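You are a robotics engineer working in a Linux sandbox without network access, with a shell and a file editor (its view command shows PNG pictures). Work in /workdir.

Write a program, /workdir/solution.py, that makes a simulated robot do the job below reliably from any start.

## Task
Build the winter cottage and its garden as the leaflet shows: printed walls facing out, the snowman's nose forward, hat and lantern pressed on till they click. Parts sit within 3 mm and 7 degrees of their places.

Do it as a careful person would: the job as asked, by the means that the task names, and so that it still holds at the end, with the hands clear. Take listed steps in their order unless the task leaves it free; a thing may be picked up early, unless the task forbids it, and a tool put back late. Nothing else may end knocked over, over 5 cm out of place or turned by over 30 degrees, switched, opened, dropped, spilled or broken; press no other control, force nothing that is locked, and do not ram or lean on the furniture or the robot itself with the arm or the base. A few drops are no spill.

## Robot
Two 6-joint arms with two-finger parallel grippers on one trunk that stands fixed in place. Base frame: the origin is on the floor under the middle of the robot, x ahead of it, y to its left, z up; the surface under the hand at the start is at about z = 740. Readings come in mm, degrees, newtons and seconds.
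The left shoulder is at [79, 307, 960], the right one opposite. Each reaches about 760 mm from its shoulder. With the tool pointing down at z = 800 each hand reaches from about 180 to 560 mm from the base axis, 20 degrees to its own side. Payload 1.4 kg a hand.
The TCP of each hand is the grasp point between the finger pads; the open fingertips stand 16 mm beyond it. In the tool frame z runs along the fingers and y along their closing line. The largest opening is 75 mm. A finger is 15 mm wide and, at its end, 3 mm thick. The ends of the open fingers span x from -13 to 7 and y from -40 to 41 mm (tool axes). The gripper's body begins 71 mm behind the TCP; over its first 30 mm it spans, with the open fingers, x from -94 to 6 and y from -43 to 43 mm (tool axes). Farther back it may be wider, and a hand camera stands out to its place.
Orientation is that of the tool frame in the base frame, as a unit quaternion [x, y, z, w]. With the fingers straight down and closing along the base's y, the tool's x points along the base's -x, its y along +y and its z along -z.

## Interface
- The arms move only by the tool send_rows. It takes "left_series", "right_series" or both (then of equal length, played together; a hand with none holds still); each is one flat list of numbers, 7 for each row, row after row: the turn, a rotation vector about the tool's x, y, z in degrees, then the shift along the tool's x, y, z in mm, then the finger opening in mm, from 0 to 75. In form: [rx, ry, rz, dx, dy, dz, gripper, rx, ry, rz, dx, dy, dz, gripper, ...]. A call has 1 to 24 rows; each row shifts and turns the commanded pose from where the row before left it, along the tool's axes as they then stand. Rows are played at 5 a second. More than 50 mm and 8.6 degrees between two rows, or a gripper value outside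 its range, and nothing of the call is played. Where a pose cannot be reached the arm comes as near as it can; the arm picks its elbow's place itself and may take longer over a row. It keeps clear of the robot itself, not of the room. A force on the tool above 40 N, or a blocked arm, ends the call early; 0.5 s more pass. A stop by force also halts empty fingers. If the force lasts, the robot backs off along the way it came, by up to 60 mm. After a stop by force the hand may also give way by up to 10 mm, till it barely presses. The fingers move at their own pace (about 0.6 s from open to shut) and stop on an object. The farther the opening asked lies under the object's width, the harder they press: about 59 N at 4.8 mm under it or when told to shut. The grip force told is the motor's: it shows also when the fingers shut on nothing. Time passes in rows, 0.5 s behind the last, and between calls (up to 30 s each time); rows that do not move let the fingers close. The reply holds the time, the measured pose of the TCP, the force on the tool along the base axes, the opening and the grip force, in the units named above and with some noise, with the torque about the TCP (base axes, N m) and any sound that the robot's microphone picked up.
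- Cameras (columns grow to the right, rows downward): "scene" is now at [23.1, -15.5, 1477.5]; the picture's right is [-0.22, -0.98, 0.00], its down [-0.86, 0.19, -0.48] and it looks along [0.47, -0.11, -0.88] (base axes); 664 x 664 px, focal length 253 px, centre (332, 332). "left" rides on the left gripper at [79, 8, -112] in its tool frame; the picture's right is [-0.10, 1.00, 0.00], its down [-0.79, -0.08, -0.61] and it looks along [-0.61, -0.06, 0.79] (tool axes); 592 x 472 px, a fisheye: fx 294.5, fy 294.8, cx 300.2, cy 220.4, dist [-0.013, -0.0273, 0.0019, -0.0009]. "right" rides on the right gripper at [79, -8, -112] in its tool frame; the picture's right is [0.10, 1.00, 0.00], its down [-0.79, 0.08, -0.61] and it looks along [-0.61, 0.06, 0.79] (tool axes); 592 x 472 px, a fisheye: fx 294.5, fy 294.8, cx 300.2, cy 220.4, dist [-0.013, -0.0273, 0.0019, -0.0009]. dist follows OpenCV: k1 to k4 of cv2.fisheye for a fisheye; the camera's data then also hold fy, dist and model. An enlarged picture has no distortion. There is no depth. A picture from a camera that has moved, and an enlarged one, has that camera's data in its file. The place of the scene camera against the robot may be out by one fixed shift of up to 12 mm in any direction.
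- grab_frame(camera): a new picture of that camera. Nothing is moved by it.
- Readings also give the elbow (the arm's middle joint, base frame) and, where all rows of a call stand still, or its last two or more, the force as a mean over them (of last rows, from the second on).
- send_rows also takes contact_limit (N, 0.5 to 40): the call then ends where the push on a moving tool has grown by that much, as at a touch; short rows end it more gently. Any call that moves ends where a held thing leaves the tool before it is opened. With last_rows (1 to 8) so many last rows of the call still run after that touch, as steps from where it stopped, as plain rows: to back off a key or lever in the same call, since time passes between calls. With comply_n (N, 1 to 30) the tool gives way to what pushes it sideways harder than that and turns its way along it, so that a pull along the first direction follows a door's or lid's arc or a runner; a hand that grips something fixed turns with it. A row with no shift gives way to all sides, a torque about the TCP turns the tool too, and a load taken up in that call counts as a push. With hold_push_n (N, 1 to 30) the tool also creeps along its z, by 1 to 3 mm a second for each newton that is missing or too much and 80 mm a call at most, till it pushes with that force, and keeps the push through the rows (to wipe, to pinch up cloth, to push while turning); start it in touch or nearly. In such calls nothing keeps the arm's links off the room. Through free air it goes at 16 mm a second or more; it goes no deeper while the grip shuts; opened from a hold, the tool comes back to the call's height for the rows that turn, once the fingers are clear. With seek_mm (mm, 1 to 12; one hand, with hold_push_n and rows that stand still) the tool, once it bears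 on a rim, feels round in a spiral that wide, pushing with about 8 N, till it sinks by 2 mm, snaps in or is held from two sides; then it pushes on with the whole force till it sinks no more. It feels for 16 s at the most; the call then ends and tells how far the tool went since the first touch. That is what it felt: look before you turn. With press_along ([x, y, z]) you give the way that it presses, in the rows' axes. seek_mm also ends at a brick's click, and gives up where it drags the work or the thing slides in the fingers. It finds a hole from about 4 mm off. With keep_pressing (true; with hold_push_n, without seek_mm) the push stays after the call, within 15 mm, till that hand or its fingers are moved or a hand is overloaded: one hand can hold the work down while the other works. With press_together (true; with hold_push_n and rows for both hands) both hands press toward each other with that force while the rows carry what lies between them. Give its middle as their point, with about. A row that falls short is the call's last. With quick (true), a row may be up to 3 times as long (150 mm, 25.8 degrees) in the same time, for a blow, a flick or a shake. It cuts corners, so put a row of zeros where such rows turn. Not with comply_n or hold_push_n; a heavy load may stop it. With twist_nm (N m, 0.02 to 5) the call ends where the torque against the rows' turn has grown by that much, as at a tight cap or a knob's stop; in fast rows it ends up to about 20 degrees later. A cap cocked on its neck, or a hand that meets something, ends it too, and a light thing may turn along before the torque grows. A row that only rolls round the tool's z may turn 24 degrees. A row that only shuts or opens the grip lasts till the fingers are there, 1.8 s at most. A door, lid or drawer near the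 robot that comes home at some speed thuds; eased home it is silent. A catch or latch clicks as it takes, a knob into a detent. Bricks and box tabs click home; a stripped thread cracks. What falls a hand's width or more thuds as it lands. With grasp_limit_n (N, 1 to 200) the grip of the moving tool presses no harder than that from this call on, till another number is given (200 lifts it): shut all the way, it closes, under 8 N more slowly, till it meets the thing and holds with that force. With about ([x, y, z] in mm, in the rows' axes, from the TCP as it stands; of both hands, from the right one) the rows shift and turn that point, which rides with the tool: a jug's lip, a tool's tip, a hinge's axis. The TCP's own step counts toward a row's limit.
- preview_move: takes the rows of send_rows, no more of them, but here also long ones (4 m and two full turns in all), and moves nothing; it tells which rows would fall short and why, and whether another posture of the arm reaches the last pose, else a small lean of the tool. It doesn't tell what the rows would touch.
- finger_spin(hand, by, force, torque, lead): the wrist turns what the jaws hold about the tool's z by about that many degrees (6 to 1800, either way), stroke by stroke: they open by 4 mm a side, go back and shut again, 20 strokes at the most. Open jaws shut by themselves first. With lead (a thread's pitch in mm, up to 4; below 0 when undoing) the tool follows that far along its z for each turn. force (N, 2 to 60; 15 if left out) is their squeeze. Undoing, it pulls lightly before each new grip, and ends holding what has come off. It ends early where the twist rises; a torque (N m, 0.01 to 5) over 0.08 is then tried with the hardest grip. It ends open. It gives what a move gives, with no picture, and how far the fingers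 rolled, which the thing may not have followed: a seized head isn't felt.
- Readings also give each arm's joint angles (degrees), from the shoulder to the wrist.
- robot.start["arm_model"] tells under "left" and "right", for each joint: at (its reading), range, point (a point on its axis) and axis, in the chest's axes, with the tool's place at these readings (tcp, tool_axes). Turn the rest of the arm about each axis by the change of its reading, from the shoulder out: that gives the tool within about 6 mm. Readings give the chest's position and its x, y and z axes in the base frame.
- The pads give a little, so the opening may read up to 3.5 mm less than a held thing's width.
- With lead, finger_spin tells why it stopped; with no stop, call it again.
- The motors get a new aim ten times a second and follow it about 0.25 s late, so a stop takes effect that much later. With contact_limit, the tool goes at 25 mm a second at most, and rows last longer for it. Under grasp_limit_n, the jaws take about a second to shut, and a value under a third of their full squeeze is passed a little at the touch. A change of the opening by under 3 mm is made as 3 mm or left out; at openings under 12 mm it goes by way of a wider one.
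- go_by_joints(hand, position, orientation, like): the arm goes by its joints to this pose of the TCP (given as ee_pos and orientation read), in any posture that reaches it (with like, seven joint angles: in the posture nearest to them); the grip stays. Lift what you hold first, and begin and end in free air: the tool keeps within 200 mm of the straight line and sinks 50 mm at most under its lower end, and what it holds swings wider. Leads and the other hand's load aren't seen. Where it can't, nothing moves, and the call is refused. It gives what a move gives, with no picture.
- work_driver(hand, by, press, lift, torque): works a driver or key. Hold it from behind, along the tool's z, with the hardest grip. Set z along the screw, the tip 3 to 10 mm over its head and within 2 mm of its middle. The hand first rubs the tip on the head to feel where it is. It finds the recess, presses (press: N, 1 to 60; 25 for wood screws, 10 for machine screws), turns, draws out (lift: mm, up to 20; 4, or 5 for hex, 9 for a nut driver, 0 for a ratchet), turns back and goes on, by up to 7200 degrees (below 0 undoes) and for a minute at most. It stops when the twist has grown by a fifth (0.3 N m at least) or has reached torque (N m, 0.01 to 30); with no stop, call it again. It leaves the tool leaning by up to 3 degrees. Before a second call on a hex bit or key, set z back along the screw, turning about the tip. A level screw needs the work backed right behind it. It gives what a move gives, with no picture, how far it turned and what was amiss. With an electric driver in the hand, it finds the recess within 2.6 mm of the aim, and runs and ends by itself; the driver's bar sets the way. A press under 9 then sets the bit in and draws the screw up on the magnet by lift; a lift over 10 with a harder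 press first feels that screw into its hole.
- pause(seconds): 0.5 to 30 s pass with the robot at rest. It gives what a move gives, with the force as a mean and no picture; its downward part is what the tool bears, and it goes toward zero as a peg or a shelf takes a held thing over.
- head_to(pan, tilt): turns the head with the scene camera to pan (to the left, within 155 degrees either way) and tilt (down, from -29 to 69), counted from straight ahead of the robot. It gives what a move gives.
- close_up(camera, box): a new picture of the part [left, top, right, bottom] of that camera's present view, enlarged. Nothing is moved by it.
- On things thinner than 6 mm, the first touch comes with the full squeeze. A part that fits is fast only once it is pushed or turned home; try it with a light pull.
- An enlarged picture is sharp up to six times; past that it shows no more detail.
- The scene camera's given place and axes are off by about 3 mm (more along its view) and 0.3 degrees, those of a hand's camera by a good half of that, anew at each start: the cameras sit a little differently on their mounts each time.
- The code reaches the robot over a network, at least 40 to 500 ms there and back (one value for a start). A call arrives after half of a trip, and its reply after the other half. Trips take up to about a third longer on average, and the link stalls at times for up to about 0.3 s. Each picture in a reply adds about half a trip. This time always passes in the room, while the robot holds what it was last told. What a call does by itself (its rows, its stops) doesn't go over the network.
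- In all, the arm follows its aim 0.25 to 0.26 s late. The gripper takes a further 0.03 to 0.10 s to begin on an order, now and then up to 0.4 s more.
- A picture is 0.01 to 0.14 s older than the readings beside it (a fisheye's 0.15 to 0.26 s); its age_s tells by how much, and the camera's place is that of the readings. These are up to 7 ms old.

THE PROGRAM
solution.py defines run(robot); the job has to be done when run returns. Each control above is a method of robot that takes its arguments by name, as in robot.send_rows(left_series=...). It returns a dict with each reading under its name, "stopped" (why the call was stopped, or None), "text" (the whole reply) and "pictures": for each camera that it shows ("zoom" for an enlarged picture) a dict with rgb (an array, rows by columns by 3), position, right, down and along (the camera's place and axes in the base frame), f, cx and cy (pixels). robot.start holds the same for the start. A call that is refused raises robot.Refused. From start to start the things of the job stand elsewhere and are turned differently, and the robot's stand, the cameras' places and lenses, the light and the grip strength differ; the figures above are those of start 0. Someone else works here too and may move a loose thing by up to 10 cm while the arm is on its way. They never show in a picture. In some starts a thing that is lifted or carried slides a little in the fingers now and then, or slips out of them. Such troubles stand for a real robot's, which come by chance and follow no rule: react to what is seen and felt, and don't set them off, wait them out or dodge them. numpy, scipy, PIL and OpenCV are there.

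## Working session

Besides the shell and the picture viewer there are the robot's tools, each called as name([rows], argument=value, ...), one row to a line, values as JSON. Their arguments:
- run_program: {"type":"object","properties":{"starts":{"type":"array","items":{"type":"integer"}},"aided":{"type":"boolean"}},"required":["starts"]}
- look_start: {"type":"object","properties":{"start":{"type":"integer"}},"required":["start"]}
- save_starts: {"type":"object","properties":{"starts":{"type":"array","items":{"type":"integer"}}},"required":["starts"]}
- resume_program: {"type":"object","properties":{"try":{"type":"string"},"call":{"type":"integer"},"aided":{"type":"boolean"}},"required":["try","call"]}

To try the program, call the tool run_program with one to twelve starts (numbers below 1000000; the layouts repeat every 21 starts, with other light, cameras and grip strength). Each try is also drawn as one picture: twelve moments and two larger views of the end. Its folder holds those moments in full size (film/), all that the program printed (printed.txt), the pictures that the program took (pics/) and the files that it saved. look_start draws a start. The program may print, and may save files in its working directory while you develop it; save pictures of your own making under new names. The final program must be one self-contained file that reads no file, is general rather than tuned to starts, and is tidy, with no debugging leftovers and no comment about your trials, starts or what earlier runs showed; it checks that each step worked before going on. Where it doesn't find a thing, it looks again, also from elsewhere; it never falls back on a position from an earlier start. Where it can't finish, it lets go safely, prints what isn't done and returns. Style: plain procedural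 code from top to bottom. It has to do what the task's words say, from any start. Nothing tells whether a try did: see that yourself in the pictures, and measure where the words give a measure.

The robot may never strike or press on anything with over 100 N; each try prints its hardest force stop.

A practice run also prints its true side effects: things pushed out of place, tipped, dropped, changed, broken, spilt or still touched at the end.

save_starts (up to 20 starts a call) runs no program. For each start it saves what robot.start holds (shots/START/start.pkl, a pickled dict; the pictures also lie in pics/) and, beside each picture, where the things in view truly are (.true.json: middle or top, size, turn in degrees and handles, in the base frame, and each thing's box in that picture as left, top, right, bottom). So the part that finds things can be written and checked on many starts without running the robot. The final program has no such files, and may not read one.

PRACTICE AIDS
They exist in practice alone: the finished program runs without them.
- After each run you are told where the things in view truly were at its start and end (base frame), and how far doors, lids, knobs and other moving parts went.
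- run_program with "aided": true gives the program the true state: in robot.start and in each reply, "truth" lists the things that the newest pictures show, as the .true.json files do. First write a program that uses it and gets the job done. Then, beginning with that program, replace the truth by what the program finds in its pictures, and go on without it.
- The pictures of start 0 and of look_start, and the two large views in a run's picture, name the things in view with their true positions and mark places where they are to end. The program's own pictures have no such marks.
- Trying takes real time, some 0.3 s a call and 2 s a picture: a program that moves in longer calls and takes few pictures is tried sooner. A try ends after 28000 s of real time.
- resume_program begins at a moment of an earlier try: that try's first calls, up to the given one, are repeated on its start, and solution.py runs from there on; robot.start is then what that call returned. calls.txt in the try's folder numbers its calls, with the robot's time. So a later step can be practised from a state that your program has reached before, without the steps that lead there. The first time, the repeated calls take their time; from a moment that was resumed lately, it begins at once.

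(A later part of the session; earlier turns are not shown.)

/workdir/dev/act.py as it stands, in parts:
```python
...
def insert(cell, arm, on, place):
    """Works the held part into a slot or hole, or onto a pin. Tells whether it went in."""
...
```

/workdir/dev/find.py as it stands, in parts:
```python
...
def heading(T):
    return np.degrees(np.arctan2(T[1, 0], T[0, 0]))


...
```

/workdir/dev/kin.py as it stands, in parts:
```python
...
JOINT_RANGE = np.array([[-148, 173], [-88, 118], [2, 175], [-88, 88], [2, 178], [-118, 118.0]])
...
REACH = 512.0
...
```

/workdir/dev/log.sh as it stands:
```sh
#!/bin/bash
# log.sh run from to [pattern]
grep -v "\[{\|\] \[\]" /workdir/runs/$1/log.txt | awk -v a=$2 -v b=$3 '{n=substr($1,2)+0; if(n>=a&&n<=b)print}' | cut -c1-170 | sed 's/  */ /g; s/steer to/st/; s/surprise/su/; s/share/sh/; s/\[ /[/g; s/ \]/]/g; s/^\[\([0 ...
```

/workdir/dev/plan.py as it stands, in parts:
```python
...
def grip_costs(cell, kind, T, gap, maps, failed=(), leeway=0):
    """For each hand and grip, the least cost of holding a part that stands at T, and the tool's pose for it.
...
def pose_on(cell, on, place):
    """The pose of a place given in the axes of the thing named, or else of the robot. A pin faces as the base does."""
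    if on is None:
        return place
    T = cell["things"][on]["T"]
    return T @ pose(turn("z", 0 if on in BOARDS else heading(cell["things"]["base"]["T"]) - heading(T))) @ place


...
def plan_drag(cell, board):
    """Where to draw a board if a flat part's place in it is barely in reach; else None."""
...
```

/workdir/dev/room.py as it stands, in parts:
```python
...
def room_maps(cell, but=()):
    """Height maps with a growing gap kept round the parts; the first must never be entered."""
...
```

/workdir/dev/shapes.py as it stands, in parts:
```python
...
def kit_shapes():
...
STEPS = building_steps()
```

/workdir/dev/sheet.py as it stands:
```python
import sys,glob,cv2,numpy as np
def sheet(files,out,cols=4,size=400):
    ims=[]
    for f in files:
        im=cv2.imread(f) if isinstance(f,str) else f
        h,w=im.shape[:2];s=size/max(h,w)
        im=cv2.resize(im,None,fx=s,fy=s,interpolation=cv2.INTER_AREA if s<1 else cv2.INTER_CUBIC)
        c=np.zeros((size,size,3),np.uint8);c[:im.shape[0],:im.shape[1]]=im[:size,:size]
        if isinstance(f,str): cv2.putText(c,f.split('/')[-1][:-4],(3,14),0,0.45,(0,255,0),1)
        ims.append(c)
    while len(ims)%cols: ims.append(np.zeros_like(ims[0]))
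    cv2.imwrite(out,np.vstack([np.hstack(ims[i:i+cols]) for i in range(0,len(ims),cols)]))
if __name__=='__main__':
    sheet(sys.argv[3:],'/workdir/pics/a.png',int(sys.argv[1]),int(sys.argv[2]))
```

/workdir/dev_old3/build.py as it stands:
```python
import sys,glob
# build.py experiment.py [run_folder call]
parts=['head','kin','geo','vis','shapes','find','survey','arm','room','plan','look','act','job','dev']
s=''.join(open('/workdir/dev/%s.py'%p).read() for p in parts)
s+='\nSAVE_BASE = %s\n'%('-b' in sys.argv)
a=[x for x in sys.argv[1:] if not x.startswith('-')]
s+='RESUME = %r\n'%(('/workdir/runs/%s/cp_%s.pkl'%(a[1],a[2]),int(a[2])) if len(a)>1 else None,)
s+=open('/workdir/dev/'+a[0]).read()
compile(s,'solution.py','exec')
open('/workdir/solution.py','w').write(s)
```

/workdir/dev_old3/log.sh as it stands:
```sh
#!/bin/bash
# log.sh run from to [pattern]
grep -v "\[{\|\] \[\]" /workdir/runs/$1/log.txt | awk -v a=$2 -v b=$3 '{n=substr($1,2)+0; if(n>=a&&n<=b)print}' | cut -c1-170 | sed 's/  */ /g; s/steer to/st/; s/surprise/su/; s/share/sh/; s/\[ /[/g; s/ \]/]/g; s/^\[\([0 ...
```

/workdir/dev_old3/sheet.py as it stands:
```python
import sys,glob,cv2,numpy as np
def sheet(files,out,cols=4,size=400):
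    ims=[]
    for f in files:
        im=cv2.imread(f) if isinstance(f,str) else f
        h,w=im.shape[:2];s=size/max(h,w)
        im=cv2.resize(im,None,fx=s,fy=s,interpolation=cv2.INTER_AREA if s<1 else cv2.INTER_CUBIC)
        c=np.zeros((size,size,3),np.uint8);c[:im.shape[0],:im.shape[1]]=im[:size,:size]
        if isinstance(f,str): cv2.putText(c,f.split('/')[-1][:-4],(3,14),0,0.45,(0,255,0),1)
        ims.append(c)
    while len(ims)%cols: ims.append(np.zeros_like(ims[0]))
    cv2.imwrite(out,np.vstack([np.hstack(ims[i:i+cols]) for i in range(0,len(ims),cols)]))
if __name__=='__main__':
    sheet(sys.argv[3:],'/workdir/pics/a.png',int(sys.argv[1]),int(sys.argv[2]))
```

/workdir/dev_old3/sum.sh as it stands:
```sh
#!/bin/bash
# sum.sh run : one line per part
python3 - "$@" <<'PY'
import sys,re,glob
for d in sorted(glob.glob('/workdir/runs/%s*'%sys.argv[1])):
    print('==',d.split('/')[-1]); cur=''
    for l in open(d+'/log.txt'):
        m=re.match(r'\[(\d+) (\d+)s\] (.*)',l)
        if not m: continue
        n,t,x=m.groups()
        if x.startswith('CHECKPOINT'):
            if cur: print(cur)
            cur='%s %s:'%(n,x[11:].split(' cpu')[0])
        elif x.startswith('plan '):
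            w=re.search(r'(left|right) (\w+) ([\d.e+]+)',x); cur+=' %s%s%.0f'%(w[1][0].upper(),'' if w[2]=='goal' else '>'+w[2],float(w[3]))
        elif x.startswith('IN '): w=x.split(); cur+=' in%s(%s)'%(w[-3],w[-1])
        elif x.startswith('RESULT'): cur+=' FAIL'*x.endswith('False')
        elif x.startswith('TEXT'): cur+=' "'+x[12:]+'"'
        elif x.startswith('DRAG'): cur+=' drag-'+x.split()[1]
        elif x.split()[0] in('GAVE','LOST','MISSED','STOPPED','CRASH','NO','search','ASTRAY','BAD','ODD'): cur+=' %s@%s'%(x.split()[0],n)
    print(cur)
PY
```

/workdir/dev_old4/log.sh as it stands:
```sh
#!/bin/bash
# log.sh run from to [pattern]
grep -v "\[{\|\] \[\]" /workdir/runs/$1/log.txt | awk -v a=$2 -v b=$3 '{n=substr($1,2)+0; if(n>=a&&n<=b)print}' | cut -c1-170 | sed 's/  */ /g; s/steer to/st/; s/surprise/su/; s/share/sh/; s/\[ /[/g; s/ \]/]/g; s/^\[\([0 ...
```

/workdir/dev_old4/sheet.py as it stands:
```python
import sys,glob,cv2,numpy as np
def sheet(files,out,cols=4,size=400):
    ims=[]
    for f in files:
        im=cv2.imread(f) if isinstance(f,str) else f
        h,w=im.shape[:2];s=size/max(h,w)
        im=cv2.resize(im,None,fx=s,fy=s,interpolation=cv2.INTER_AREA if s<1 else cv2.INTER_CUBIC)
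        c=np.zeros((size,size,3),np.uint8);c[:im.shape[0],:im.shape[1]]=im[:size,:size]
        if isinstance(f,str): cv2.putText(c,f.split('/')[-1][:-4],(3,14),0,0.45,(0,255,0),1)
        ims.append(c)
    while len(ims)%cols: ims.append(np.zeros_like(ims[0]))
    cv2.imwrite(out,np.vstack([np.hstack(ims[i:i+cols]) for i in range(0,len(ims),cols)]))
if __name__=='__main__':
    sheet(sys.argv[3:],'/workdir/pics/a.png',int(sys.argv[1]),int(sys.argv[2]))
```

```bash
cd /workdir; grep -l "left the tool" runs/*/log.txt | while read f; do echo $f $(grep "left the tool" $f | cut -d' ' -f1 | tr '\n' ' '); done; for t in green teal gold; do echo $t; for d in runs/029_start*; do echo -n "${d#*start}:"; grep -h "gripped $t" $d/log.txt | awk '{printf " %s/%s", $6,$7}'; echo -n " | "; done; echo; done; ls runs | sed 's/_.*//' | uniq -c | tr '\n' ' '
```

```text
runs/029_start29/log.txt [180
runs/029_start36/log.txt [405
runs/029_start38/log.txt [502 [569 [570 [1135
runs/029_start39/log.txt [299
green
22: 26.2/13.4 | 26: 26.2/11.1 | 29: 25.7/10.6 | 30: 26.4/13.6 | 32: 25.7/12.7 | 33: 25.6/13.1 | 36: 26.7/12.9 26.0/11.9 26.9/11.2 26.9/13.0 | 37: 27.8/10.9 | 38: 24.0/10.1 | 39: 23.9/10.4 26.7/8.7 | 49: 26.4/13.1 | 52: 26.2/9.7 | 
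teal
22: 23.7/9.5 | 26: 23.9/9.7 | 29: 22.6/14.4 | 30: 22.6/12.9 | 32: 22.9/13.5 | 33: 24.0/11.1 | 36: 23.5/9.0 | 37: 22.6/11.5 | 38: 22.7/15.3 0.6/0.0 20.5/14.8 | 39: 23.0/12.9 | 49: 23.2/12.3 | 52: 23.2/14.4 | 
gold
22: 20.5/10.7 | 26: 21.3/13.8 | 29: 20.3/14.2 | 30: 19.8/14.1 | 32: 20.3/9.1 | 33: 20.7/10.0 | 36: 22.7/12.2 | 37: 21.5/13.2 | 38: 22.1/13.4 21.4/10.5 22.1/15.6 21.4/15.1 | 39: 21.4/11.2 | 49: 21.2/8.7 | 52: 21.1/10.4 | 
      1 002       1 003       8 004       1 005       1 006       1 007       4 008       1 009      12 010       1 011       8 012       5 013       4 014       6 015       1 016       1 017       1 018       4 019       3 020       1 021       6 022       1 023       1 024       4 025       1 026       1 027       6 028      12 029 
```

```bash
cd /workdir; dev/log.sh 029_start36 384 398 | cut -c1-150;  ls runs/029_start36/fit_03[89]*  runs/029_start39/fit_029*; python3 dev/sheet.py 4 480 runs/029_start36/fit_0398_held_green_tree.jpg runs/029_start36/fit_0398_held* runs/029_start39/fit_0291* runs/029_start38/fit_0492*
```

```text
385 fit base sh 0.95 n 34 su 0.5 d [-0.5 0.4 -0.1] [-0. 0.1 0.]
386 fit green tree sh 0.44 n 164 col 0.62 su 1.5 d [0.5 1.2 0.1] [-1.3 0.5 0.]
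386 vs green tree true-mine [17.2 0.3 -1.4] tilt 25/1 yaw 43/-92 foot,top [-6.7 3.1]
387 inch 1.73 [-1.6 -0.6 -0.2 0.1 0.2 0.1]
388 inch 1.46 [1.3 -0.6 -0.2 0.1 -0.1 0.] asked [0. 0. 0. -0.27 0.36 -0.18] got [-0.05 0.07 0. -0.67 0.32 -0.31]
389 inch 2.16 [-0.3 0. -2.1 0.1 0. 0.] asked [0. 0. 0. 0.31 0. 0.12] got [0.02 0.02 0.35 -0.06 -0.01 0.11]
390 inch 1.40 [0.8 0.6 -1. 0.2 -0.1 -0.2] asked [0. -0.23 0. 0. 0. -0.31] got [-0.08 -0.23 0.23 -0.35 -0. -0.6]
391 gripped green tree 26.0 11.9
392 ASTRAY left wanted [31.4 55.2 61.2 37.5 104.5 28.9] off [0.1 0.1 0.9 -0.8 0.1 0.1] 5.7
394 ASTRAY left wanted [31.5 55.2 61.2 37.5 104.5 28.9] off [-0.2 0.1 1.1 -0.8 -0. 0.] 6.9
398 fit base sh 0.97 n 158 su 0.8 d [0.5 0.8 0.] [0.1 -0.1 0.1]
398 fit held green tree sh 0.47 n 152 col 0.00 su 1.8 d [0.2 0.2 -1.4] [-0.8 -0.1 -0.]
398 vs green tree true-mine [16.9 -4.5 0.4] tilt 24/1 yaw 33/-102 foot,top [-5. 4.9]
398 fit held green tree sh 0.53 n 167 col 0.00 su 1.7 d [-4.4 1.4 -2.] [0.8 6.8 0.1]
398 vs green tree true-mine [19.5 -5.3 1.1] tilt 24/7 yaw 33/-102 foot,top [-3.6 6.]
runs/029_start36/fit_0383_green_tree.jpg
runs/029_start36/fit_0386_green_tree.jpg
runs/029_start36/fit_0398_held_green_tree.jpg
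runs/029_start39/fit_0291_green_tree.jpg
```

```bash
cd /workdir; dev/log.sh 029_start36 350 385 | cut -c1-150; ls runs/029_start36/fit_03[5-9]*; python3 dev/sheet.py 3 500 runs/029_start36/fit_037*_held* runs/029_start36/fit_0386_green_tree.jpg runs/029_start36/fit_0398_held* runs/029_start39/fit_0291* runs/029_start38/fit_0492*
```

```text
350 st [-0.8 -1.4 16.] off [-0.8 -1.9 15.7] [9.0, 8.5, -1.6] 26.7
353 fit base sh 0.66 n 112 su 1.4 d [-0.3 0. 1.7] [0. -0.1 0.]
353 fit held green tree sh 0.54 n 171 col 0.00 su 1.6 d [-1.1 -0.2 -0.9] [0. -0.8 0.1]
353 vs green tree true-mine [-1.5 0.4 5.6] tilt 5/5 yaw 40/-2 foot,top [4.7 7.3]
353 fit held green tree sh 0.59 n 170 col 0.00 su 0.6 d [-2.1 -0.2 -0.4] [-0. -1.8 0.2]
353 vs green tree true-mine [-0.2 0.4 5.1] tilt 5/5 yaw 40/-2 foot,top [4.2 6.7]
353 inch 2.14 [1.4 -1.6 -0.3 0. -0.1 0.]
354 inch 0.60 [-0.3 -0.3 0.4 0. -0. 0.2] asked [0. -0.23 0. 0. -0.75 -0.61] got [-0.1 -0.75 0.57 -0.25 -0.9 -0.61]
355 dip to [0. -2. 10.9 0. -5.] off [0.4 -3.1 7.3]
355 touch -2.5 trim [0.8 -0.2 -3.1]
356 st [0. 0. 4.] off [1.9 2. 7.4] [-12.0, -10.3, 3.9] 26.7
357 st [0.9 1. -2.] off [8.6 3.5 1.6] [5.6, 3.4, 5.4] 26.7
358 st [0 0 -2 0 0] off [8.7 2.7 2.6] [9.2, 6.6, 2.9] 26.7
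358 IN green tree attempt 1 high 2.6
361 ASTRAY right wanted [38.8 70. 23.9 57.8 112.5 37.5] off [0. 1. 0.4 -0.1 0.1 -0.1] 12.8
364 fit base sh 0.83 n 38 su 1.1 d [-0. 2. 0.4] [0.2 -0.1 0.1]
365 fit green tree sh 0.36 n 165 col 0.62 su 4.0 d [1.4 -0.7 5.6] [0.8 1.2 -0.]
365 vs green tree true-mine [16.9 -0. -4.1] tilt 25/1 yaw 43/-92 foot,top [-9.3 0.4]
365 check green tree shift 5.8 angle 1.5 True
370 fit base sh 0.88 n 205 su 1.0 d [0.9 1.4 -0.5] [-0. 0. 0.1]
371 fit green tree sh 0.36 n 175 col 0.23 su 2.0 d [-0.5 0.6 -2.8] [-0.5 -0.3 -0.]
371 vs green tree true-mine [18.7 -1.3 4.3] tilt 25/1 yaw 43/-92 foot,top [-1.1 8.8]
374 fit base sh 0.96 n 321 su 2.0 d [2. 1.6 -1.2] [0.2 0. 0.2]
375 fit green tree sh 0.37 n 179 col 0.26 su 2.1 d [-0.6 0.3 -2.9] [-0.2 -0.4 -0.]
375 vs green tree true-mine [18.9 -1. 4.4] tilt 25/0 yaw 43/-92 foot,top [-1. 8.9]
378 fit base sh 0.98 n 318 su 0.7 d [0.8 0.4 0.1] [-0.1 -0.1 0.1]
379 fit green tree sh 0.36 n 187 col 0.63 su 3.0 d [0.6 -2.2 2.7] [2.3 0.5 -0.]
379 vs green tree true-mine [17.7 1.5 -1.2] tilt 25/2 yaw 43/-92 foot,top [-6.4 3.3]
379 check green tree shift 3.6 angle 2.3 True
379 BAD green tree 2
379 plan green tree left goal 2.0 [26. 57. 64. 33. 79. -24.]
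382 fit base sh 0.96 n 278 su 0.7 d [-0.9 -0.1 -0.] [0. 0.1 -0.1]
383 fit green tree sh 0.31 n 164 col 0.33 su 1.2 d [-0.8 0.1 -0.1] [-0.2 -0.4 -0.]
383 vs green tree true-mine [18.5 1.4 -1.1] tilt 25/2 yaw 43/-92 foot,top [-6.4 3.4]
383 plan green tree left goal 3.7 [30. 63. 52. 44. 103. 25.]
385 fit base sh 0.95 n 34 su 0.5 d [-0.5 0.4 -0.1] [-0. 0.1 0.]
runs/029_start36/fit_0353_base.jpg
runs/029_start36/fit_0353_held_green_tree.jpg
runs/029_start36/fit_0365_green_tree.jpg
runs/029_start36/fit_0371_green_tree.jpg
runs/029_start36/fit_0375_green_tree.jpg
runs/029_start36/fit_0379_green_tree.jpg
runs/029_start36/fit_0383_green_tree.jpg
runs/029_start36/fit_0386_green_tree.jpg
runs/029_start36/fit_0398_held_green_tree.jpg[ WARN:0@0.008] global loadsave.cpp:275 findDecoder imread_('runs/029_start36/fit_037*_held*'): can't open/read file: check file path/integrity
Traceback (most recent call last):
  File "/workdir/dev/sheet.py", line 14, in <module>
    sheet(sys.argv[3:],'/workdir/pics/a.png',int(sys.argv[1]),int(sys.argv[2]))
    ~~~~~^^^^^^^^^^^^^^^^^^^^^^^^^^^^^^^^^^^^^^^^^^^^^^^^^^^^^^^^^^^^^^^^^^^^^^
  File "/workdir/dev/sheet.py", line 6, in sheet
    h,w=im.shape[:2];s=size/max(h,w)
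        ^^^^^^^^
AttributeError: 'NoneType' object has no attribute 'shape'
```

View /workdir/pics/a.png

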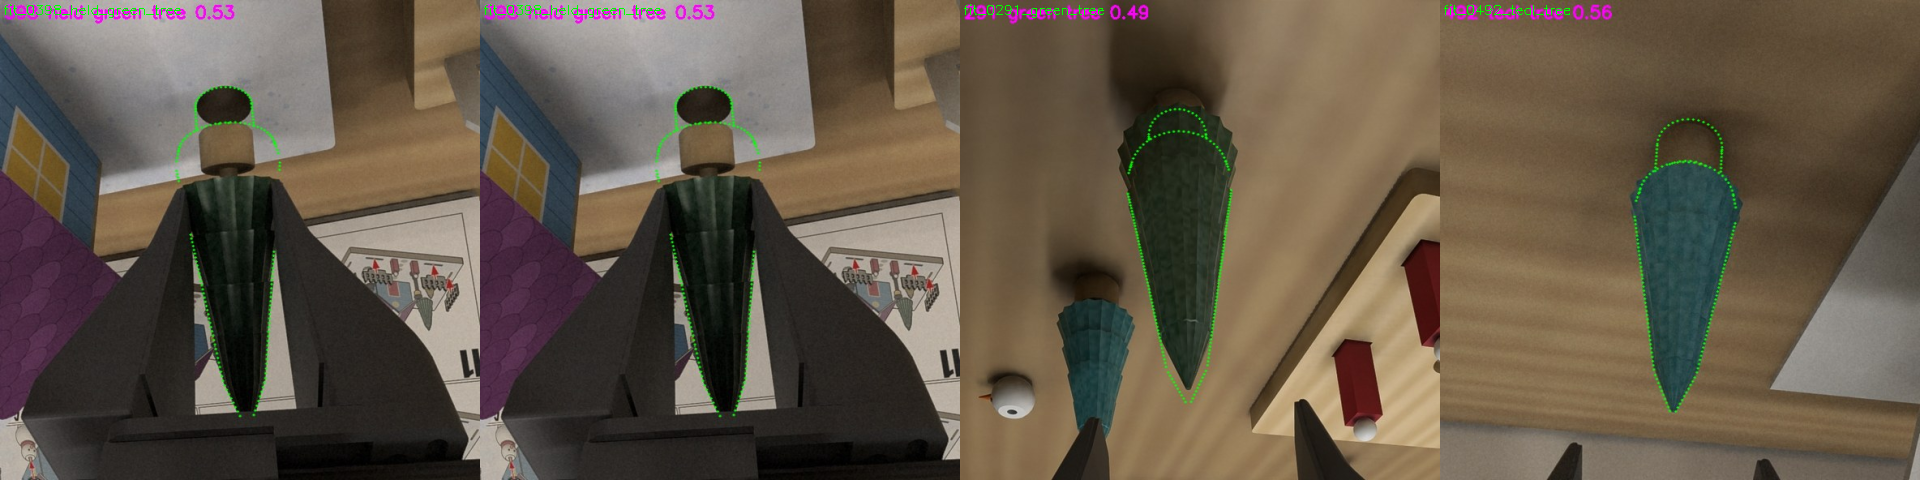

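```bash
cd /workdir; dev/sum.sh 029_start26 | sed 's/ other@[0-9]*//g'; dev/log.sh 029_start26 478 495 | cut -c1-150;  dev/log.sh 029_start26 0 70 "survey|front|lamp" | cut -c1-150
```

```text
== 029_start26

60 tea light: R>None13 MISSED@68 L>None13 search@84 L2 in0(-1.9)
275 roof: BAD@283 ADJUST@283 BAD@309 ADJUST@309 R2 in0(-1.5)
480 lamp post: NOPLAN@480 search@489 NOPLAN@493 FAIL
494 lantern: FAIL
531 hat: R8 MISSED@538 L9 search@554 R5 "snap" in0(-0.5)
737 review: BAD@746 R2 in0(-1.2) FAIL
822 end: 1503
478 fit base sh 0.98 n 147 su 0.6 d [0.2 0.3 -0.2] [0. 0. 0.]
479 fit snowman body sh 0.76 n 153 col 0.13 su 0.9 d [0.2 -0.4 -0.5] [-0.1 0.2 0.]
479 vs snowman body true-mine [-0.3 0.4 0.8] tilt 0/0 yaw -46/-92 foot,top [0.5 -0.]
479 check snowman body shift 0.7 angle 0.2 True
479 RESULT snowman body True
480 CHECKPOINT lamp post cpu 60 MB 229
480 NO PLAN lamp post
489 search lamp post None 0.3 [317.15 -209.88 739.92] None
492 fit rack sh 0.77 n 821 su 0.2 d [0.1 0.2 0.1] [0. -0. 0.1]
493 fit lamp post sh 0.65 n 205 col 0.37 su 1.3 d [-1. 0.8 -0.2] [0.2 -0.1 0.]
493 NO PLAN lamp post
493 RESULT lamp post False
494 CHECKPOINT lantern cpu 80 MB 229
494 RESULT lantern False
495 CHECKPOINT snowman head cpu 80 MB 229
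495 plan snowman head right goal 3.0 [53. 37. 109. 14. 85. -15.]
12 survey roof 0.93 None [331. 150. 740.]
12 survey green tree 0.81 None [553. -469. 740.]
12 survey teal tree 1.09 holder [548. -321. 745.]
12 survey snowman body 0.44 None [388. -366. 748.]
12 survey tea light 0.65 None [362. 252. 740.]
12 survey gold tree 0.8 None [623. -365. 740.]
12 survey snowman head 0.63 None [300. 29. 740.]
12 survey lamp post 0.2 None [370. -236. 740.]
12 survey lantern 0.59 None [308. -265. 747.]
12 survey hat 0.2 None [427. 10. 758.]
41 front 225.0 band [-510. 331.] [array([7., 0., -1.]), array([6., -4., 2.])]
52 fit lamp post sh 0.41 n 212 col 0.39 su 1.4 d [-0.9 -1. -0.1] [0. -0. -0.]
52 other lamp post 0.38 against 0.24 [60. 60. 0.]
56 fit lamp post sh 0.54 n 213 col 0.29 su 3.5 d [3.8 -0.7 0.7] [-0.2 -0.1 -0.]
56 other lamp post 0.44 against 0.21 [170. 170. 0.]
```

View /workdir/runs/029_start26/film.png

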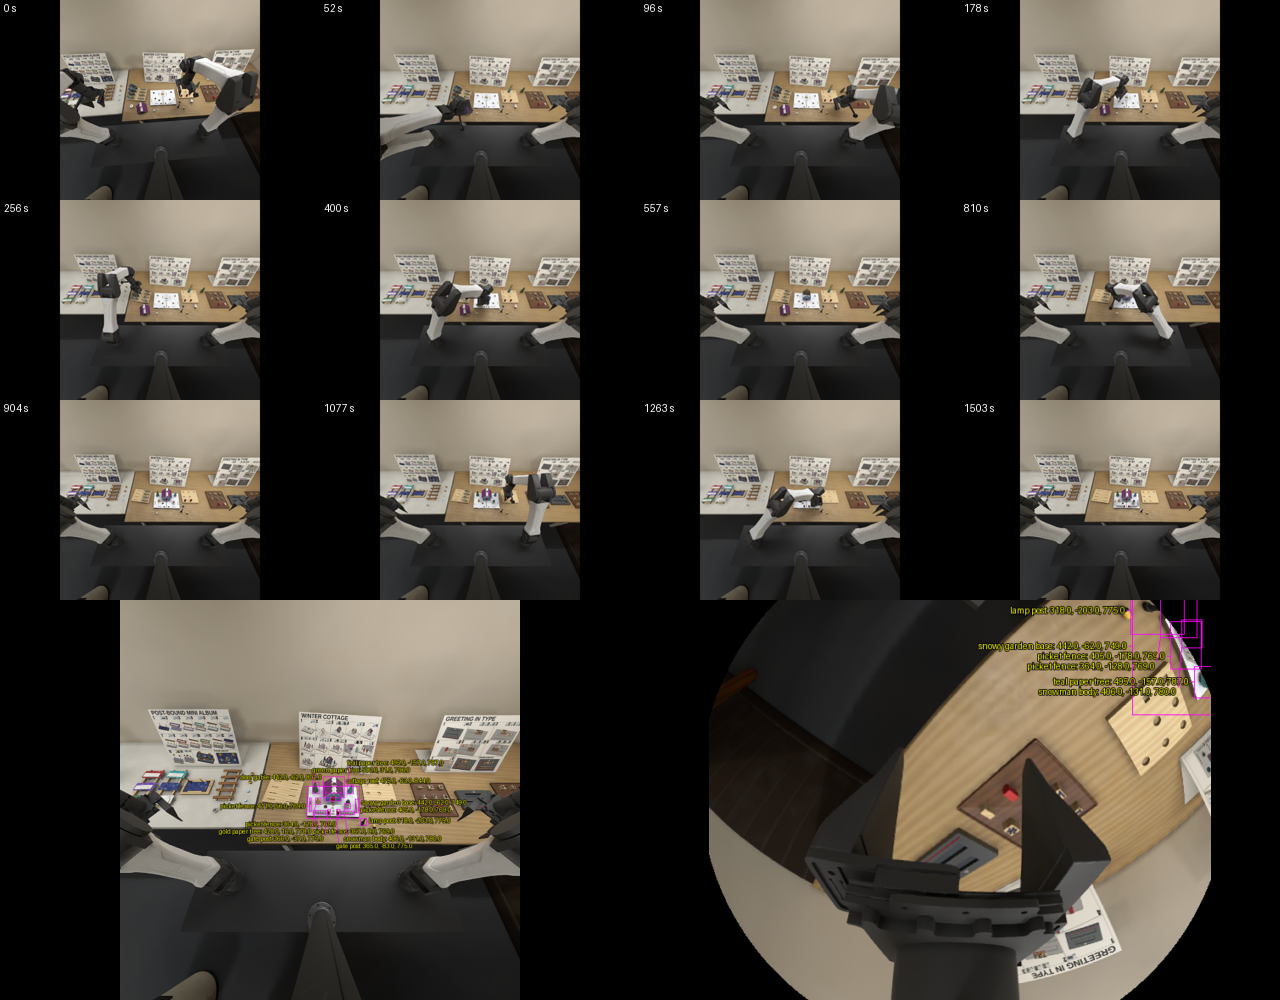

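```bash
cd /workdir/dev; cat lib.py; cat build.py; cat > /tmp/cp.py <<'E'
import sys; sys.path.insert(0,'/workdir/dev')
import pickle, numpy as np
src=''.join(open('/workdir/dev/%s.py'%m).read() for m in 'head kin geo vis shapes find survey arm room plan look act job'.split())
exec(src)
np.set_printoptions(precision=2, suppress=True, linewidth=200)
def say(*a): print(*a)
def trace(*a): pass
trace_board=trace_inch=trace
FORMS=kit_shapes()
def load(path):
    cell = pickle.load(open('/workdir/runs/'+path, "rb"))
    cell.update(robot=None, forms=FORMS, grips={})
    for t in cell["things"].values(): t["form"] = cell["forms"][t["kind"]]
    for a in cell["arms"].values(): a["lens"]["rgb"] = np.zeros(a["lens"]["rgb"], np.uint8)
    return cell
def show(cell):
    for n,t in cell['things'].items():
        print('%-14s'%n, t['on'], None if t['T'] is None else (t['T'][:3,3].round(), round(heading(t['T'])), round(np.degrees(np.arccos(min(1,t['T'][2,2]))))), t['done'])
E
cat > /tmp/a.py <<'E'
exec(open('/tmp/cp.py').read())
cell=load('029_start26/cp_494.pkl'); show(cell)
name='lamp post'; th=cell['things'][name]; maps=room_maps(cell,[name])
for lw in (0,1,2):
    take,tools=grip_costs(cell,'lamp post',th['T'],11,maps,(),lw)
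    on=grip_costs(cell,'lamp post',pose_on(cell,*STEPS[name]),7,maps,(),lw)[0]
    print(lw,np.isfinite(take).sum(1),np.isfinite(on).sum(1),take.min(),on.min())
E
python3 /tmp/a.py
```

```text
import json,glob,pickle,os
_d='/workdir/dev/'
for _f in ['head','kin','geo','vis','shapes','find','survey','arm','room','plan','look','act','job','dev']:
    exec(compile(open(_d+_f+'.py').read(),_d+_f+'.py','exec'))
np.set_printoptions(precision=2,suppress=True,linewidth=170)
def load(fn):
    p=json.load(open(fn.replace('.png','.json')))
    p['rgb']=cv2.imread(fn)[...,::-1].copy()
    return p
def draw(view,marks,S=2,col=(0,255,0),im=None):
    if im is None: im=cv2.resize(view['rgb'].astype(np.uint8)[...,::-1],None,fx=S,fy=S,interpolation=cv2.INTER_CUBIC)
    uv=(project(view,marks[:,:3])+0.5)*S-0.5
    for u,v in uv:
        if 0<=u<im.shape[1]-1 and 0<=v<im.shape[0]-1: im[int(v+.5),int(u+.5)]=col
    return im
def runpics(run):
    """pair log entries with their picture files"""
    L=pickle.load(open(run+'/log.pkl','rb'))
    fs=[f for f in sorted(glob.glob(run+'/pics/*.png')) if not os.path.basename(f).startswith('000')]
    out=[];k=0;last=None
    for tag,r,c in L:
        if 'right_ee_pos' in r: last=r
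        for cam in r['pictures']:
            while True:
                p=load(fs[k]);k+=1
                if np.allclose(p['position'],r['pictures'][cam]['position']) and fs[k-1].endswith(cam+'.png'): break
            out.append((tag,cam,p,last,c,fs[k-1]))
    return out
def rectify(v,O,ax,up,x0,x1,z0,z1,S,grid=10,gamma=0.7):
    a=np.arange(x0,x1,1/S);z=np.arange(z1,z0,-1/S);A,Z=np.meshgrid(a,z)
    X=np.array(O,float)+A[...,None]*np.array(ax,float)+Z[...,None]*np.array(up,float)
    im=sample(v['rgb'],project(v,X));im=(255*(im/255)**gamma).astype(np.uint8)[...,::-1].copy()
    for t in range(-200,200,grid):
        y=int((z1-t)*S);x=int((t-x0)*S)
        cv2.putText(im,str(t),(0,y),0,0.3,(0,255,255));cv2.putText(im,str(t),(x,im.shape[0]-2),0,0.3,(0,255,255))
        for u in range(-200,200,grid): cv2.circle(im,(int((u-x0)*S),y),1,(0,255,0),-1)
    return im
def hcat(ims):
    H=max(i.shape[0] for i in ims)
    return np.hstack([np.pad(i,((0,H-i.shape[0]),(0,0),(0,0))) for i in ims])
def vcat(ims):
    W=max(i.shape[1] for i in ims)
    return np.vstack([np.pad(i,((0,0),(0,W-i.shape[1]),(0,0))) for i in ims])
def layout(i):
    d={}
    for c in ['scene','left','right']:
        for th in json.load(open(f'/workdir/shots/{i}/pics/000_{c}.true.json'))['things']:
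            d[(th['name'],tuple(th['centre']))]=th
    return list(d.values())
def survey_views(i):
    d=glob.glob(f'/workdir/runs/0[01][04]_start{i}')[0]
    return mosaic([make_view(load(f)) for f in sorted(glob.glob(d+'/pics/*zoom.png'))]),make_view(load(sorted(glob.glob(d+'/pics/*scene.png'))[-1]))
import sys,re
mods=['head','kin','geo','vis','shapes','find','survey','arm','room','plan','look','act','job']
rd=lambda m:open('/workdir/dev/'+m+'.py').read()
if sys.argv[1]=='final':
    s=''.join(rd(m) for m in mods+['main'])
    s=re.sub(r'(?m)^ *.*# DEV:$\n','',s)
    s=re.sub(r'(?m)^( *).*# DEV: (.*)$',r'\1\2',s)
    out=[];skip=0
    for l in s.split('\n'):
        if skip or re.match(r' *(say|trace\w*|checkpoint)\(|\s*DEV\[|\s*arm\["asked"\]',l):
            skip+=l.count('(')-l.count(')'); continue
        out.append(l)
    s='\n'.join(out)
else:
    e=sys.argv[1][:-3]
    s=''.join(rd(m) for m in mods)+(rd(e).replace('def run(','def experiment(') if e=='main' else '')+rd('dev')+('' if e=='main' else rd(e))
    r=('/workdir/runs/%s/cp_%s.pkl'%tuple(sys.argv[2:4]),int(sys.argv[3])) if len(sys.argv)>2 else None
    s+='\nRESUME = %r\nSAVE_BASE = False\n'%(r,)
open('/workdir/solution.py','w').write(s)
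base           None (array([440., -68., 758.]), -92, 0) False
rack           None (array([501., 198., 756.]), -100, 0) False
side wall 1    base (array([ 474., -107.,  758.]), -2, 0) True
side wall 2    base (array([476., -30., 758.]), 178, 0) True
door gable     base (array([440., -68., 758.]), -92, 0) True
window gable   base (array([509., -70., 758.]), 88, 0) True
fence 1        rack (array([433., 157., 756.]), -100, 0) False
fence 2        rack (array([472., 151., 756.]), -100, 0) False
fence 3        rack (array([512., 144., 756.]), -100, 0) False
fence 4        rack (array([551., 137., 756.]), -100, 0) False
holder         None (array([ 492., -321.,  752.]), -90, 0) False
gate post 1    holder (array([ 433., -262.,  745.]), -90, 0) False
gate post 2    holder (array([ 433., -322.,  745.]), -90, 0) False
leaflet        None (array([656., -88., 740.]), -96, 0) False
roof           base (array([475., -69., 807.]), -92, 0) True
green tree     base (array([498.,  25., 748.]), 18, 0) True
teal tree      base (array([ 493., -163.,  748.]), -92, 0) True
snowman body   base (array([ 404., -137.,  748.]), -52, 0) True
tea light      base (array([475., -69., 754.]), -32, 0) True
gold tree      base (array([426.,  11., 748.]), -22, 0) True
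snowman head   None (array([300.,  30., 740.]), -21, 0) False
lamp post      None (array([ 317., -210.,  740.]), 0, 0) False
lantern        None (array([ 308., -265.,  747.]), 175, 82) False
hat            None (array([403., -30., 758.]), 0, 0) False
0 [11 21] [0 0] 0.011771876819780099 inf
1 [11 21] [0 0] 0.011771876819780099 inf
2 [12 21] [0 0] 0.011771876819780099 inf
```

```bash
cd /workdir; dev/sum.sh 029_start33 | sed 's/ other@[0-9]*//g'; dev/log.sh 029_start33 0 60 "survey|front" | cut -c1-150 | tr '\n' ';'; dev/log.sh 029_start33 85 190 "plan|DRAG|dragged|GAVE|MISSED|NO|IN|grip|check|ASTRAY|STOP|vs|BAD" | cut -c1-130
```

```text
== 029_start33

78 door gable: L8 GAVE@121 in0(-0.3) R3 in0(0.0)
158 window gable: L>base22 MISSED@180 L>base30 NOPLAN@189 FAIL
290 roof: BAD@296 ADJUST@296 NOPLAN@308 FAIL FAIL
444 lantern: R10 "snap" in2(-0.9)
696 fence 4: L>rack22 in3(1.2) L3 in0(0.9)
759 review: FAIL BAD@788 search@796 search@809 search@827 search@831 search@843 search@859 search@872
1001 end: 2122
12 survey roof 0.87 None [325. 129. 740.];12 survey green tree 0.83 None [609. -328. 740.];12 survey teal tree 0.76 None [363. -337. 740.];12 survey snowman body 0.76 None [711. -471. 740.];12 survey tea light 0.47 None [269. -26. 740.];12 survey gold tree 0.81 None [308. -266. 740.];12 survey snowman head 0.65 None [609. -193. 740.];12 survey lamp post 0.6 None [303. -206. 740.];12 survey lantern 0.58 None [330. -43. 747.];12 survey hat 0.73 None [268. -419. 740.];41 front 225.0 band [-515. 251.] [array([-19., 14., 1.]), array([-4., 6., 1.])];86 gripped door gable 2.2 33.9
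91 vs door gable true-mine [0.1 -0.5 -0.4] tilt 1/0 yaw -87/-86 foot,top [-0.3 0.6]
99 vs door gable true-mine [0.2 -1.1 -0.3] tilt 7/7 yaw -87/-87 foot,top [-2.1 1.9]
107 vs door gable true-mine [0.1 -0.7 0.2] tilt 6/7 yaw -87/-87 foot,top [-0.6 1.5]
115 vs door gable true-mine [-0. -0.2 -0.7] tilt 7/7 yaw -87/-87 foot,top [-1.6 2.5]
115 vs door gable true-mine [0. -0.9 -1.4] tilt 7/6 yaw -87/-87 foot,top [-2.5 1.8]
116 ASTRAY left wanted [41.8 75.6 23.5 49.1 63.5 -43.1] off [-0.2 -1.9 3.1 -2.5 -0.2 0.] 6.8
121 GAVE UP door gable
125 vs door gable true-mine [0.9 0.5 -0.5] tilt 1/2 yaw 3/3 foot,top [-0.4 -0.6]
131 IN door gable attempt 0 high -0.3
134 plan door gable right goal 3.3 [35. 55. 60. 61. 93. 32.]
140 vs door gable true-mine [0.1 0.1 -0.1] tilt 0/0 yaw 3/3 foot,top [0. -0.1]
142 gripped door gable 2.2 36.3
147 vs door gable true-mine [-0.4 -0.2 0.2] tilt 1/1 yaw -87/-87 foot,top [0.5 1.2]
152 IN door gable attempt 0 high 0.0
157 vs door gable true-mine [-0.8 -0. 0.1] tilt 0/0 yaw -87/-86 foot,top [0.2 0.1]
157 check door gable shift 0.3 angle 0.4 True
158 CHECKPOINT window gable cpu 30 MB 225
158 plan window gable left base 22.1 [5. 60. 56. 60. 50. -82.]
162 ASTRAY left wanted [6.3 68. 25.4 84. 49.6 -83.6] off [0. -1. -1.3 -0.6 0.1 -0.] 16.4
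166 vs window gable true-mine [-1.6 0. 0.1] tilt 0/0 yaw -89/-89 foot,top [0.1 0.1]
167 ASTRAY left wanted [5.8 72.5 30.7 75.1 49.8 -84.] off [-0.1 -2.9 1.7 0.2 0. 0.2] 17.6
169 ASTRAY left wanted [6. 72.5 30.7 75. 49.8 -84.] off [-0.1 -1.8 3.2 -0.7 -0. -0.] 5.6
171 ASTRAY left wanted [5.9 70.6 34.7 72.3 49.4 -83.7] off [-0.1 -0.4 1.5 0.3 0.2 0.1] 7.4
173 ASTRAY left wanted [5.8 70.6 34.7 72.4 49.4 -83.7] off [0.1 -0.1 1. 0.5 0.1 -0.1] 7.2
179 gripped window gable 0.0 6.9
180 MISSED window gable
181 ASTRAY left wanted [5.9 68.1 25.5 82.2 49.4 -82.6] off [-0. -1.8 2.9 -3. 0. 0.] 5.9
183 ASTRAY left wanted [5.9 68.1 25.5 82.2 49.4 -82.6] off [-0.1 3.1 -4.6 2.3 -0. -0.5] 7.0
184 plan window gable left base 29.8 [3. 61. 55. 60. 45. -84.]
185 ASTRAY left wanted [4.4 68.9 25.5 84.1 44.6 -85.2] off [0.1 0.7 -0.2 -1. 0.1 -0.4] 6.5
189 vs window gable true-mine [-0.4 -1. 0.1] tilt 0/1 yaw -95/-95 foot,top [0.1 0.]
189 NO PLAN window gable
190 CHECKPOINT side wall 1 cpu 33 MB 225
190 plan side wall 1 left base 13.9 [13. 39. 93. 45. 70. -82.]
```

```bash
cd /workdir; dev/log.sh 029_start33 74 122 "plan|DRAG|dragged|st |dip|touch|inch" | cut -c1-100 | head -50; cat > /tmp/a.py <<'E'
exec(open('/tmp/cp.py').read())
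import glob
cell=load('029_start33/cp_78.pkl'); show(cell)
print(cell['arms']['left']['errors'][:24].round(2))
print(plan_drag(cell,'rack'))
print(JOINT_RANGE,REACH)
E
python3 /tmp/a.py; cat dev/kin.py | sed -n 1,112p | grep -n "def \|REACH" 
```

```text
78 plan door gable left goal 8.2 [4. 49. 77. 49. 45. -83.]
85 inch 1.05 [0.6 -0.8 0.1 -0.1 0. -0.]
93 inch 0.78 [0.1 0.4 0.6 0.1 -0. 0.]
94 dip to [2.5 2.2 11.5 -4. 5.] off [1.6 2.3 10.2]
94 touch -1.4 trim [0.1 0.1 -1.4]
95 st [0. 0. 4.] off [-7.6 -8.7 -10.6] [-1.0, 1.2, 1.9] 2.2
96 st [-7.6 -8.7 16.] off [-5.1 -5.7 16.7] [12.7, -10.0, -1.3] 2.2
99 inch 1.14 [0.6 0.8 -0.5 0.1 -0.1 0.]
100 inch 1.69 [-1.4 -0.9 -0.3 0. -0.1 -0.2] asked [0. -0.25 0. 0. -0.33 -0.2] got [0.19 -0.62 1.11 -
101 inch 0.73 [-0.6 -0.2 -0.3 0. -0.2 -0.1] asked [0. -0.19 0. 0. 0.42 0.] got [-0.06 -0.29 0.62 -0.
102 dip to [-2.5 2.2 11.5 4. 5.] off [-2.5 1.8 11.8]
102 touch 0.3 trim [0.1 0.1 -1.2]
103 st [0. 0. 4.] off [0.6 -1.6 11.5] [-1.7, 1.2, 0.5] 2.2
104 st [0.6 -1.6 16.] off [1.1 -1.2 12.9] [-6.3, 6.4, 0.5] 2.2
107 inch 6.88 [-5.3 4.4 -0.6 0. 0.1 0.1]
108 inch 1.92 [-1.7 0.7 -0.3 -0.2 -0.1 0.1] asked [0. 1.24 -2.79 0. 0. 0.2] got [0.09 0.69 -1.29 -0.
109 inch 0.56 [0.1 0.4 -0.1 -0.2 -0.3 -0.] asked [0. 0. -0.46 0. 0. -0.5] got [-0.01 0.93 -2.09 1.07
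110 dip to [2.5 -2.2 11.5 -4. -5.] off [3.8 -0.2 11.8]
110 touch 0.2 trim [0.1 0.1 -1.1]
111 st [0. 0. 4.] off [-6.7 -4.8 -6.3] [3.3, -2.0, 0.3] 2.2
112 st [-6.7 -4.8 16.] off [5. 4.9 42.2] [0.3, 0.1, -0.4] 2.2
115 inch 3.21 [-0.7 3.1 0. 0. -0. -0.]
118 inch 0.82 [0.5 0.2 -0.6 -0.1 -0.1 -0.1] asked [0. 0.7 -1.12 0. -0.48 0.] got [-0.09 1.17 -1.21 0
119 dip to [-2.5 2.2 11.5 4. 5.] off [2.5 7.6 15.4]
119 touch 3.8 trim [-0.1 -0. 0.2]
120 st [0. 0. 4.] off [9.4 6.9 16.9] [-10.9, 7.4, 2.2] 2.2
121 st [9.4 6.9 16.] off [3.8 1.6 32.2] [5.9, -4.3, -1.1] 2.2
base           None (array([ 473., -135.,  758.]), -87, 0) False
rack           None (array([502., 129., 756.]), -89, 0) False
side wall 1    rack (array([441., 180., 756.]), -89, 0) False
side wall 2    rack (array([481., 181., 756.]), -89, 0) False
door gable     rack (array([521., 181., 756.]), -89, 0) False
window gable   rack (array([561., 182., 756.]), -89, 0) False
fence 1        rack (array([443.,  76., 756.]), -89, 0) False
fence 2        rack (array([483.,  77., 756.]), -89, 0) False
fence 3        rack (array([523.,  77., 756.]), -89, 0) False
fence 4        rack (array([563.,  78., 756.]), -89, 0) False
holder         None (array([ 492., -404.,  752.]), -90, 0) False
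gate post 1    holder (array([ 433., -345.,  745.]), -90, 0) False
gate post 2    holder (array([ 433., -405.,  745.]), -90, 0) False
leaflet        None (array([ 684., -151.,  741.]), -86, 1) False
roof           None (array([325., 129., 740.]), 62, 0) False
green tree     None (array([ 609., -328.,  740.]), 0, 0) False
teal tree      None (array([ 363., -337.,  740.]), 0, 0) False
snowman body   None (array([ 711., -471.,  740.]), 0, 0) False
tea light      base (array([ 507., -133.,  754.]), -27, 0) True
gold tree      None (array([ 308., -266.,  740.]), 0, 0) False
snowman head   None (array([ 609., -192.,  740.]), 155, 0) False
lamp post      None (array([ 303., -206.,  740.]), 0, 0) False
lantern        None (array([330., -43., 747.]), -65, 84) False
hat            None (array([ 268., -419.,  740.]), 0, 0) False
[-19.43  13.87   1.41  -0.    -0.01  -0.     0.28  -0.57   0.37   0.    -0.    -0.     0.    -0.    -0.     0.     0.    -0.     0.3   -0.15   0.02  -3.76   0.68   3.61]
None
[[-148.  173.]
 [ -88.  118.]
 [   2.  175.]
 [ -88.   88.]
 [   2.  178.]
 [-118.  118.]] 512.0
8:REACH = 512.0
12:def rot(vector):
22:def rotvec(R):
26:def turn(axis, degrees):
31:def pose(R=None, p=(0, 0, 0)):
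39:def inv(T):
43:def apply(T, points):
47:def arm_frames(hand, q):
62:def forward(hand, q):
66:def wrist_place(hand, T):
81:def joints_at(place):
84:    r = np.minimum(r, np.sqrt(np.maximum((REACH + 2) ** 2 - h * h, 1)))
91:def inverse(hand, T):
95:def read_pose(reply, hand):
99:def read_joints(reply, hand):
103:def best_joints(reply, hand):
```

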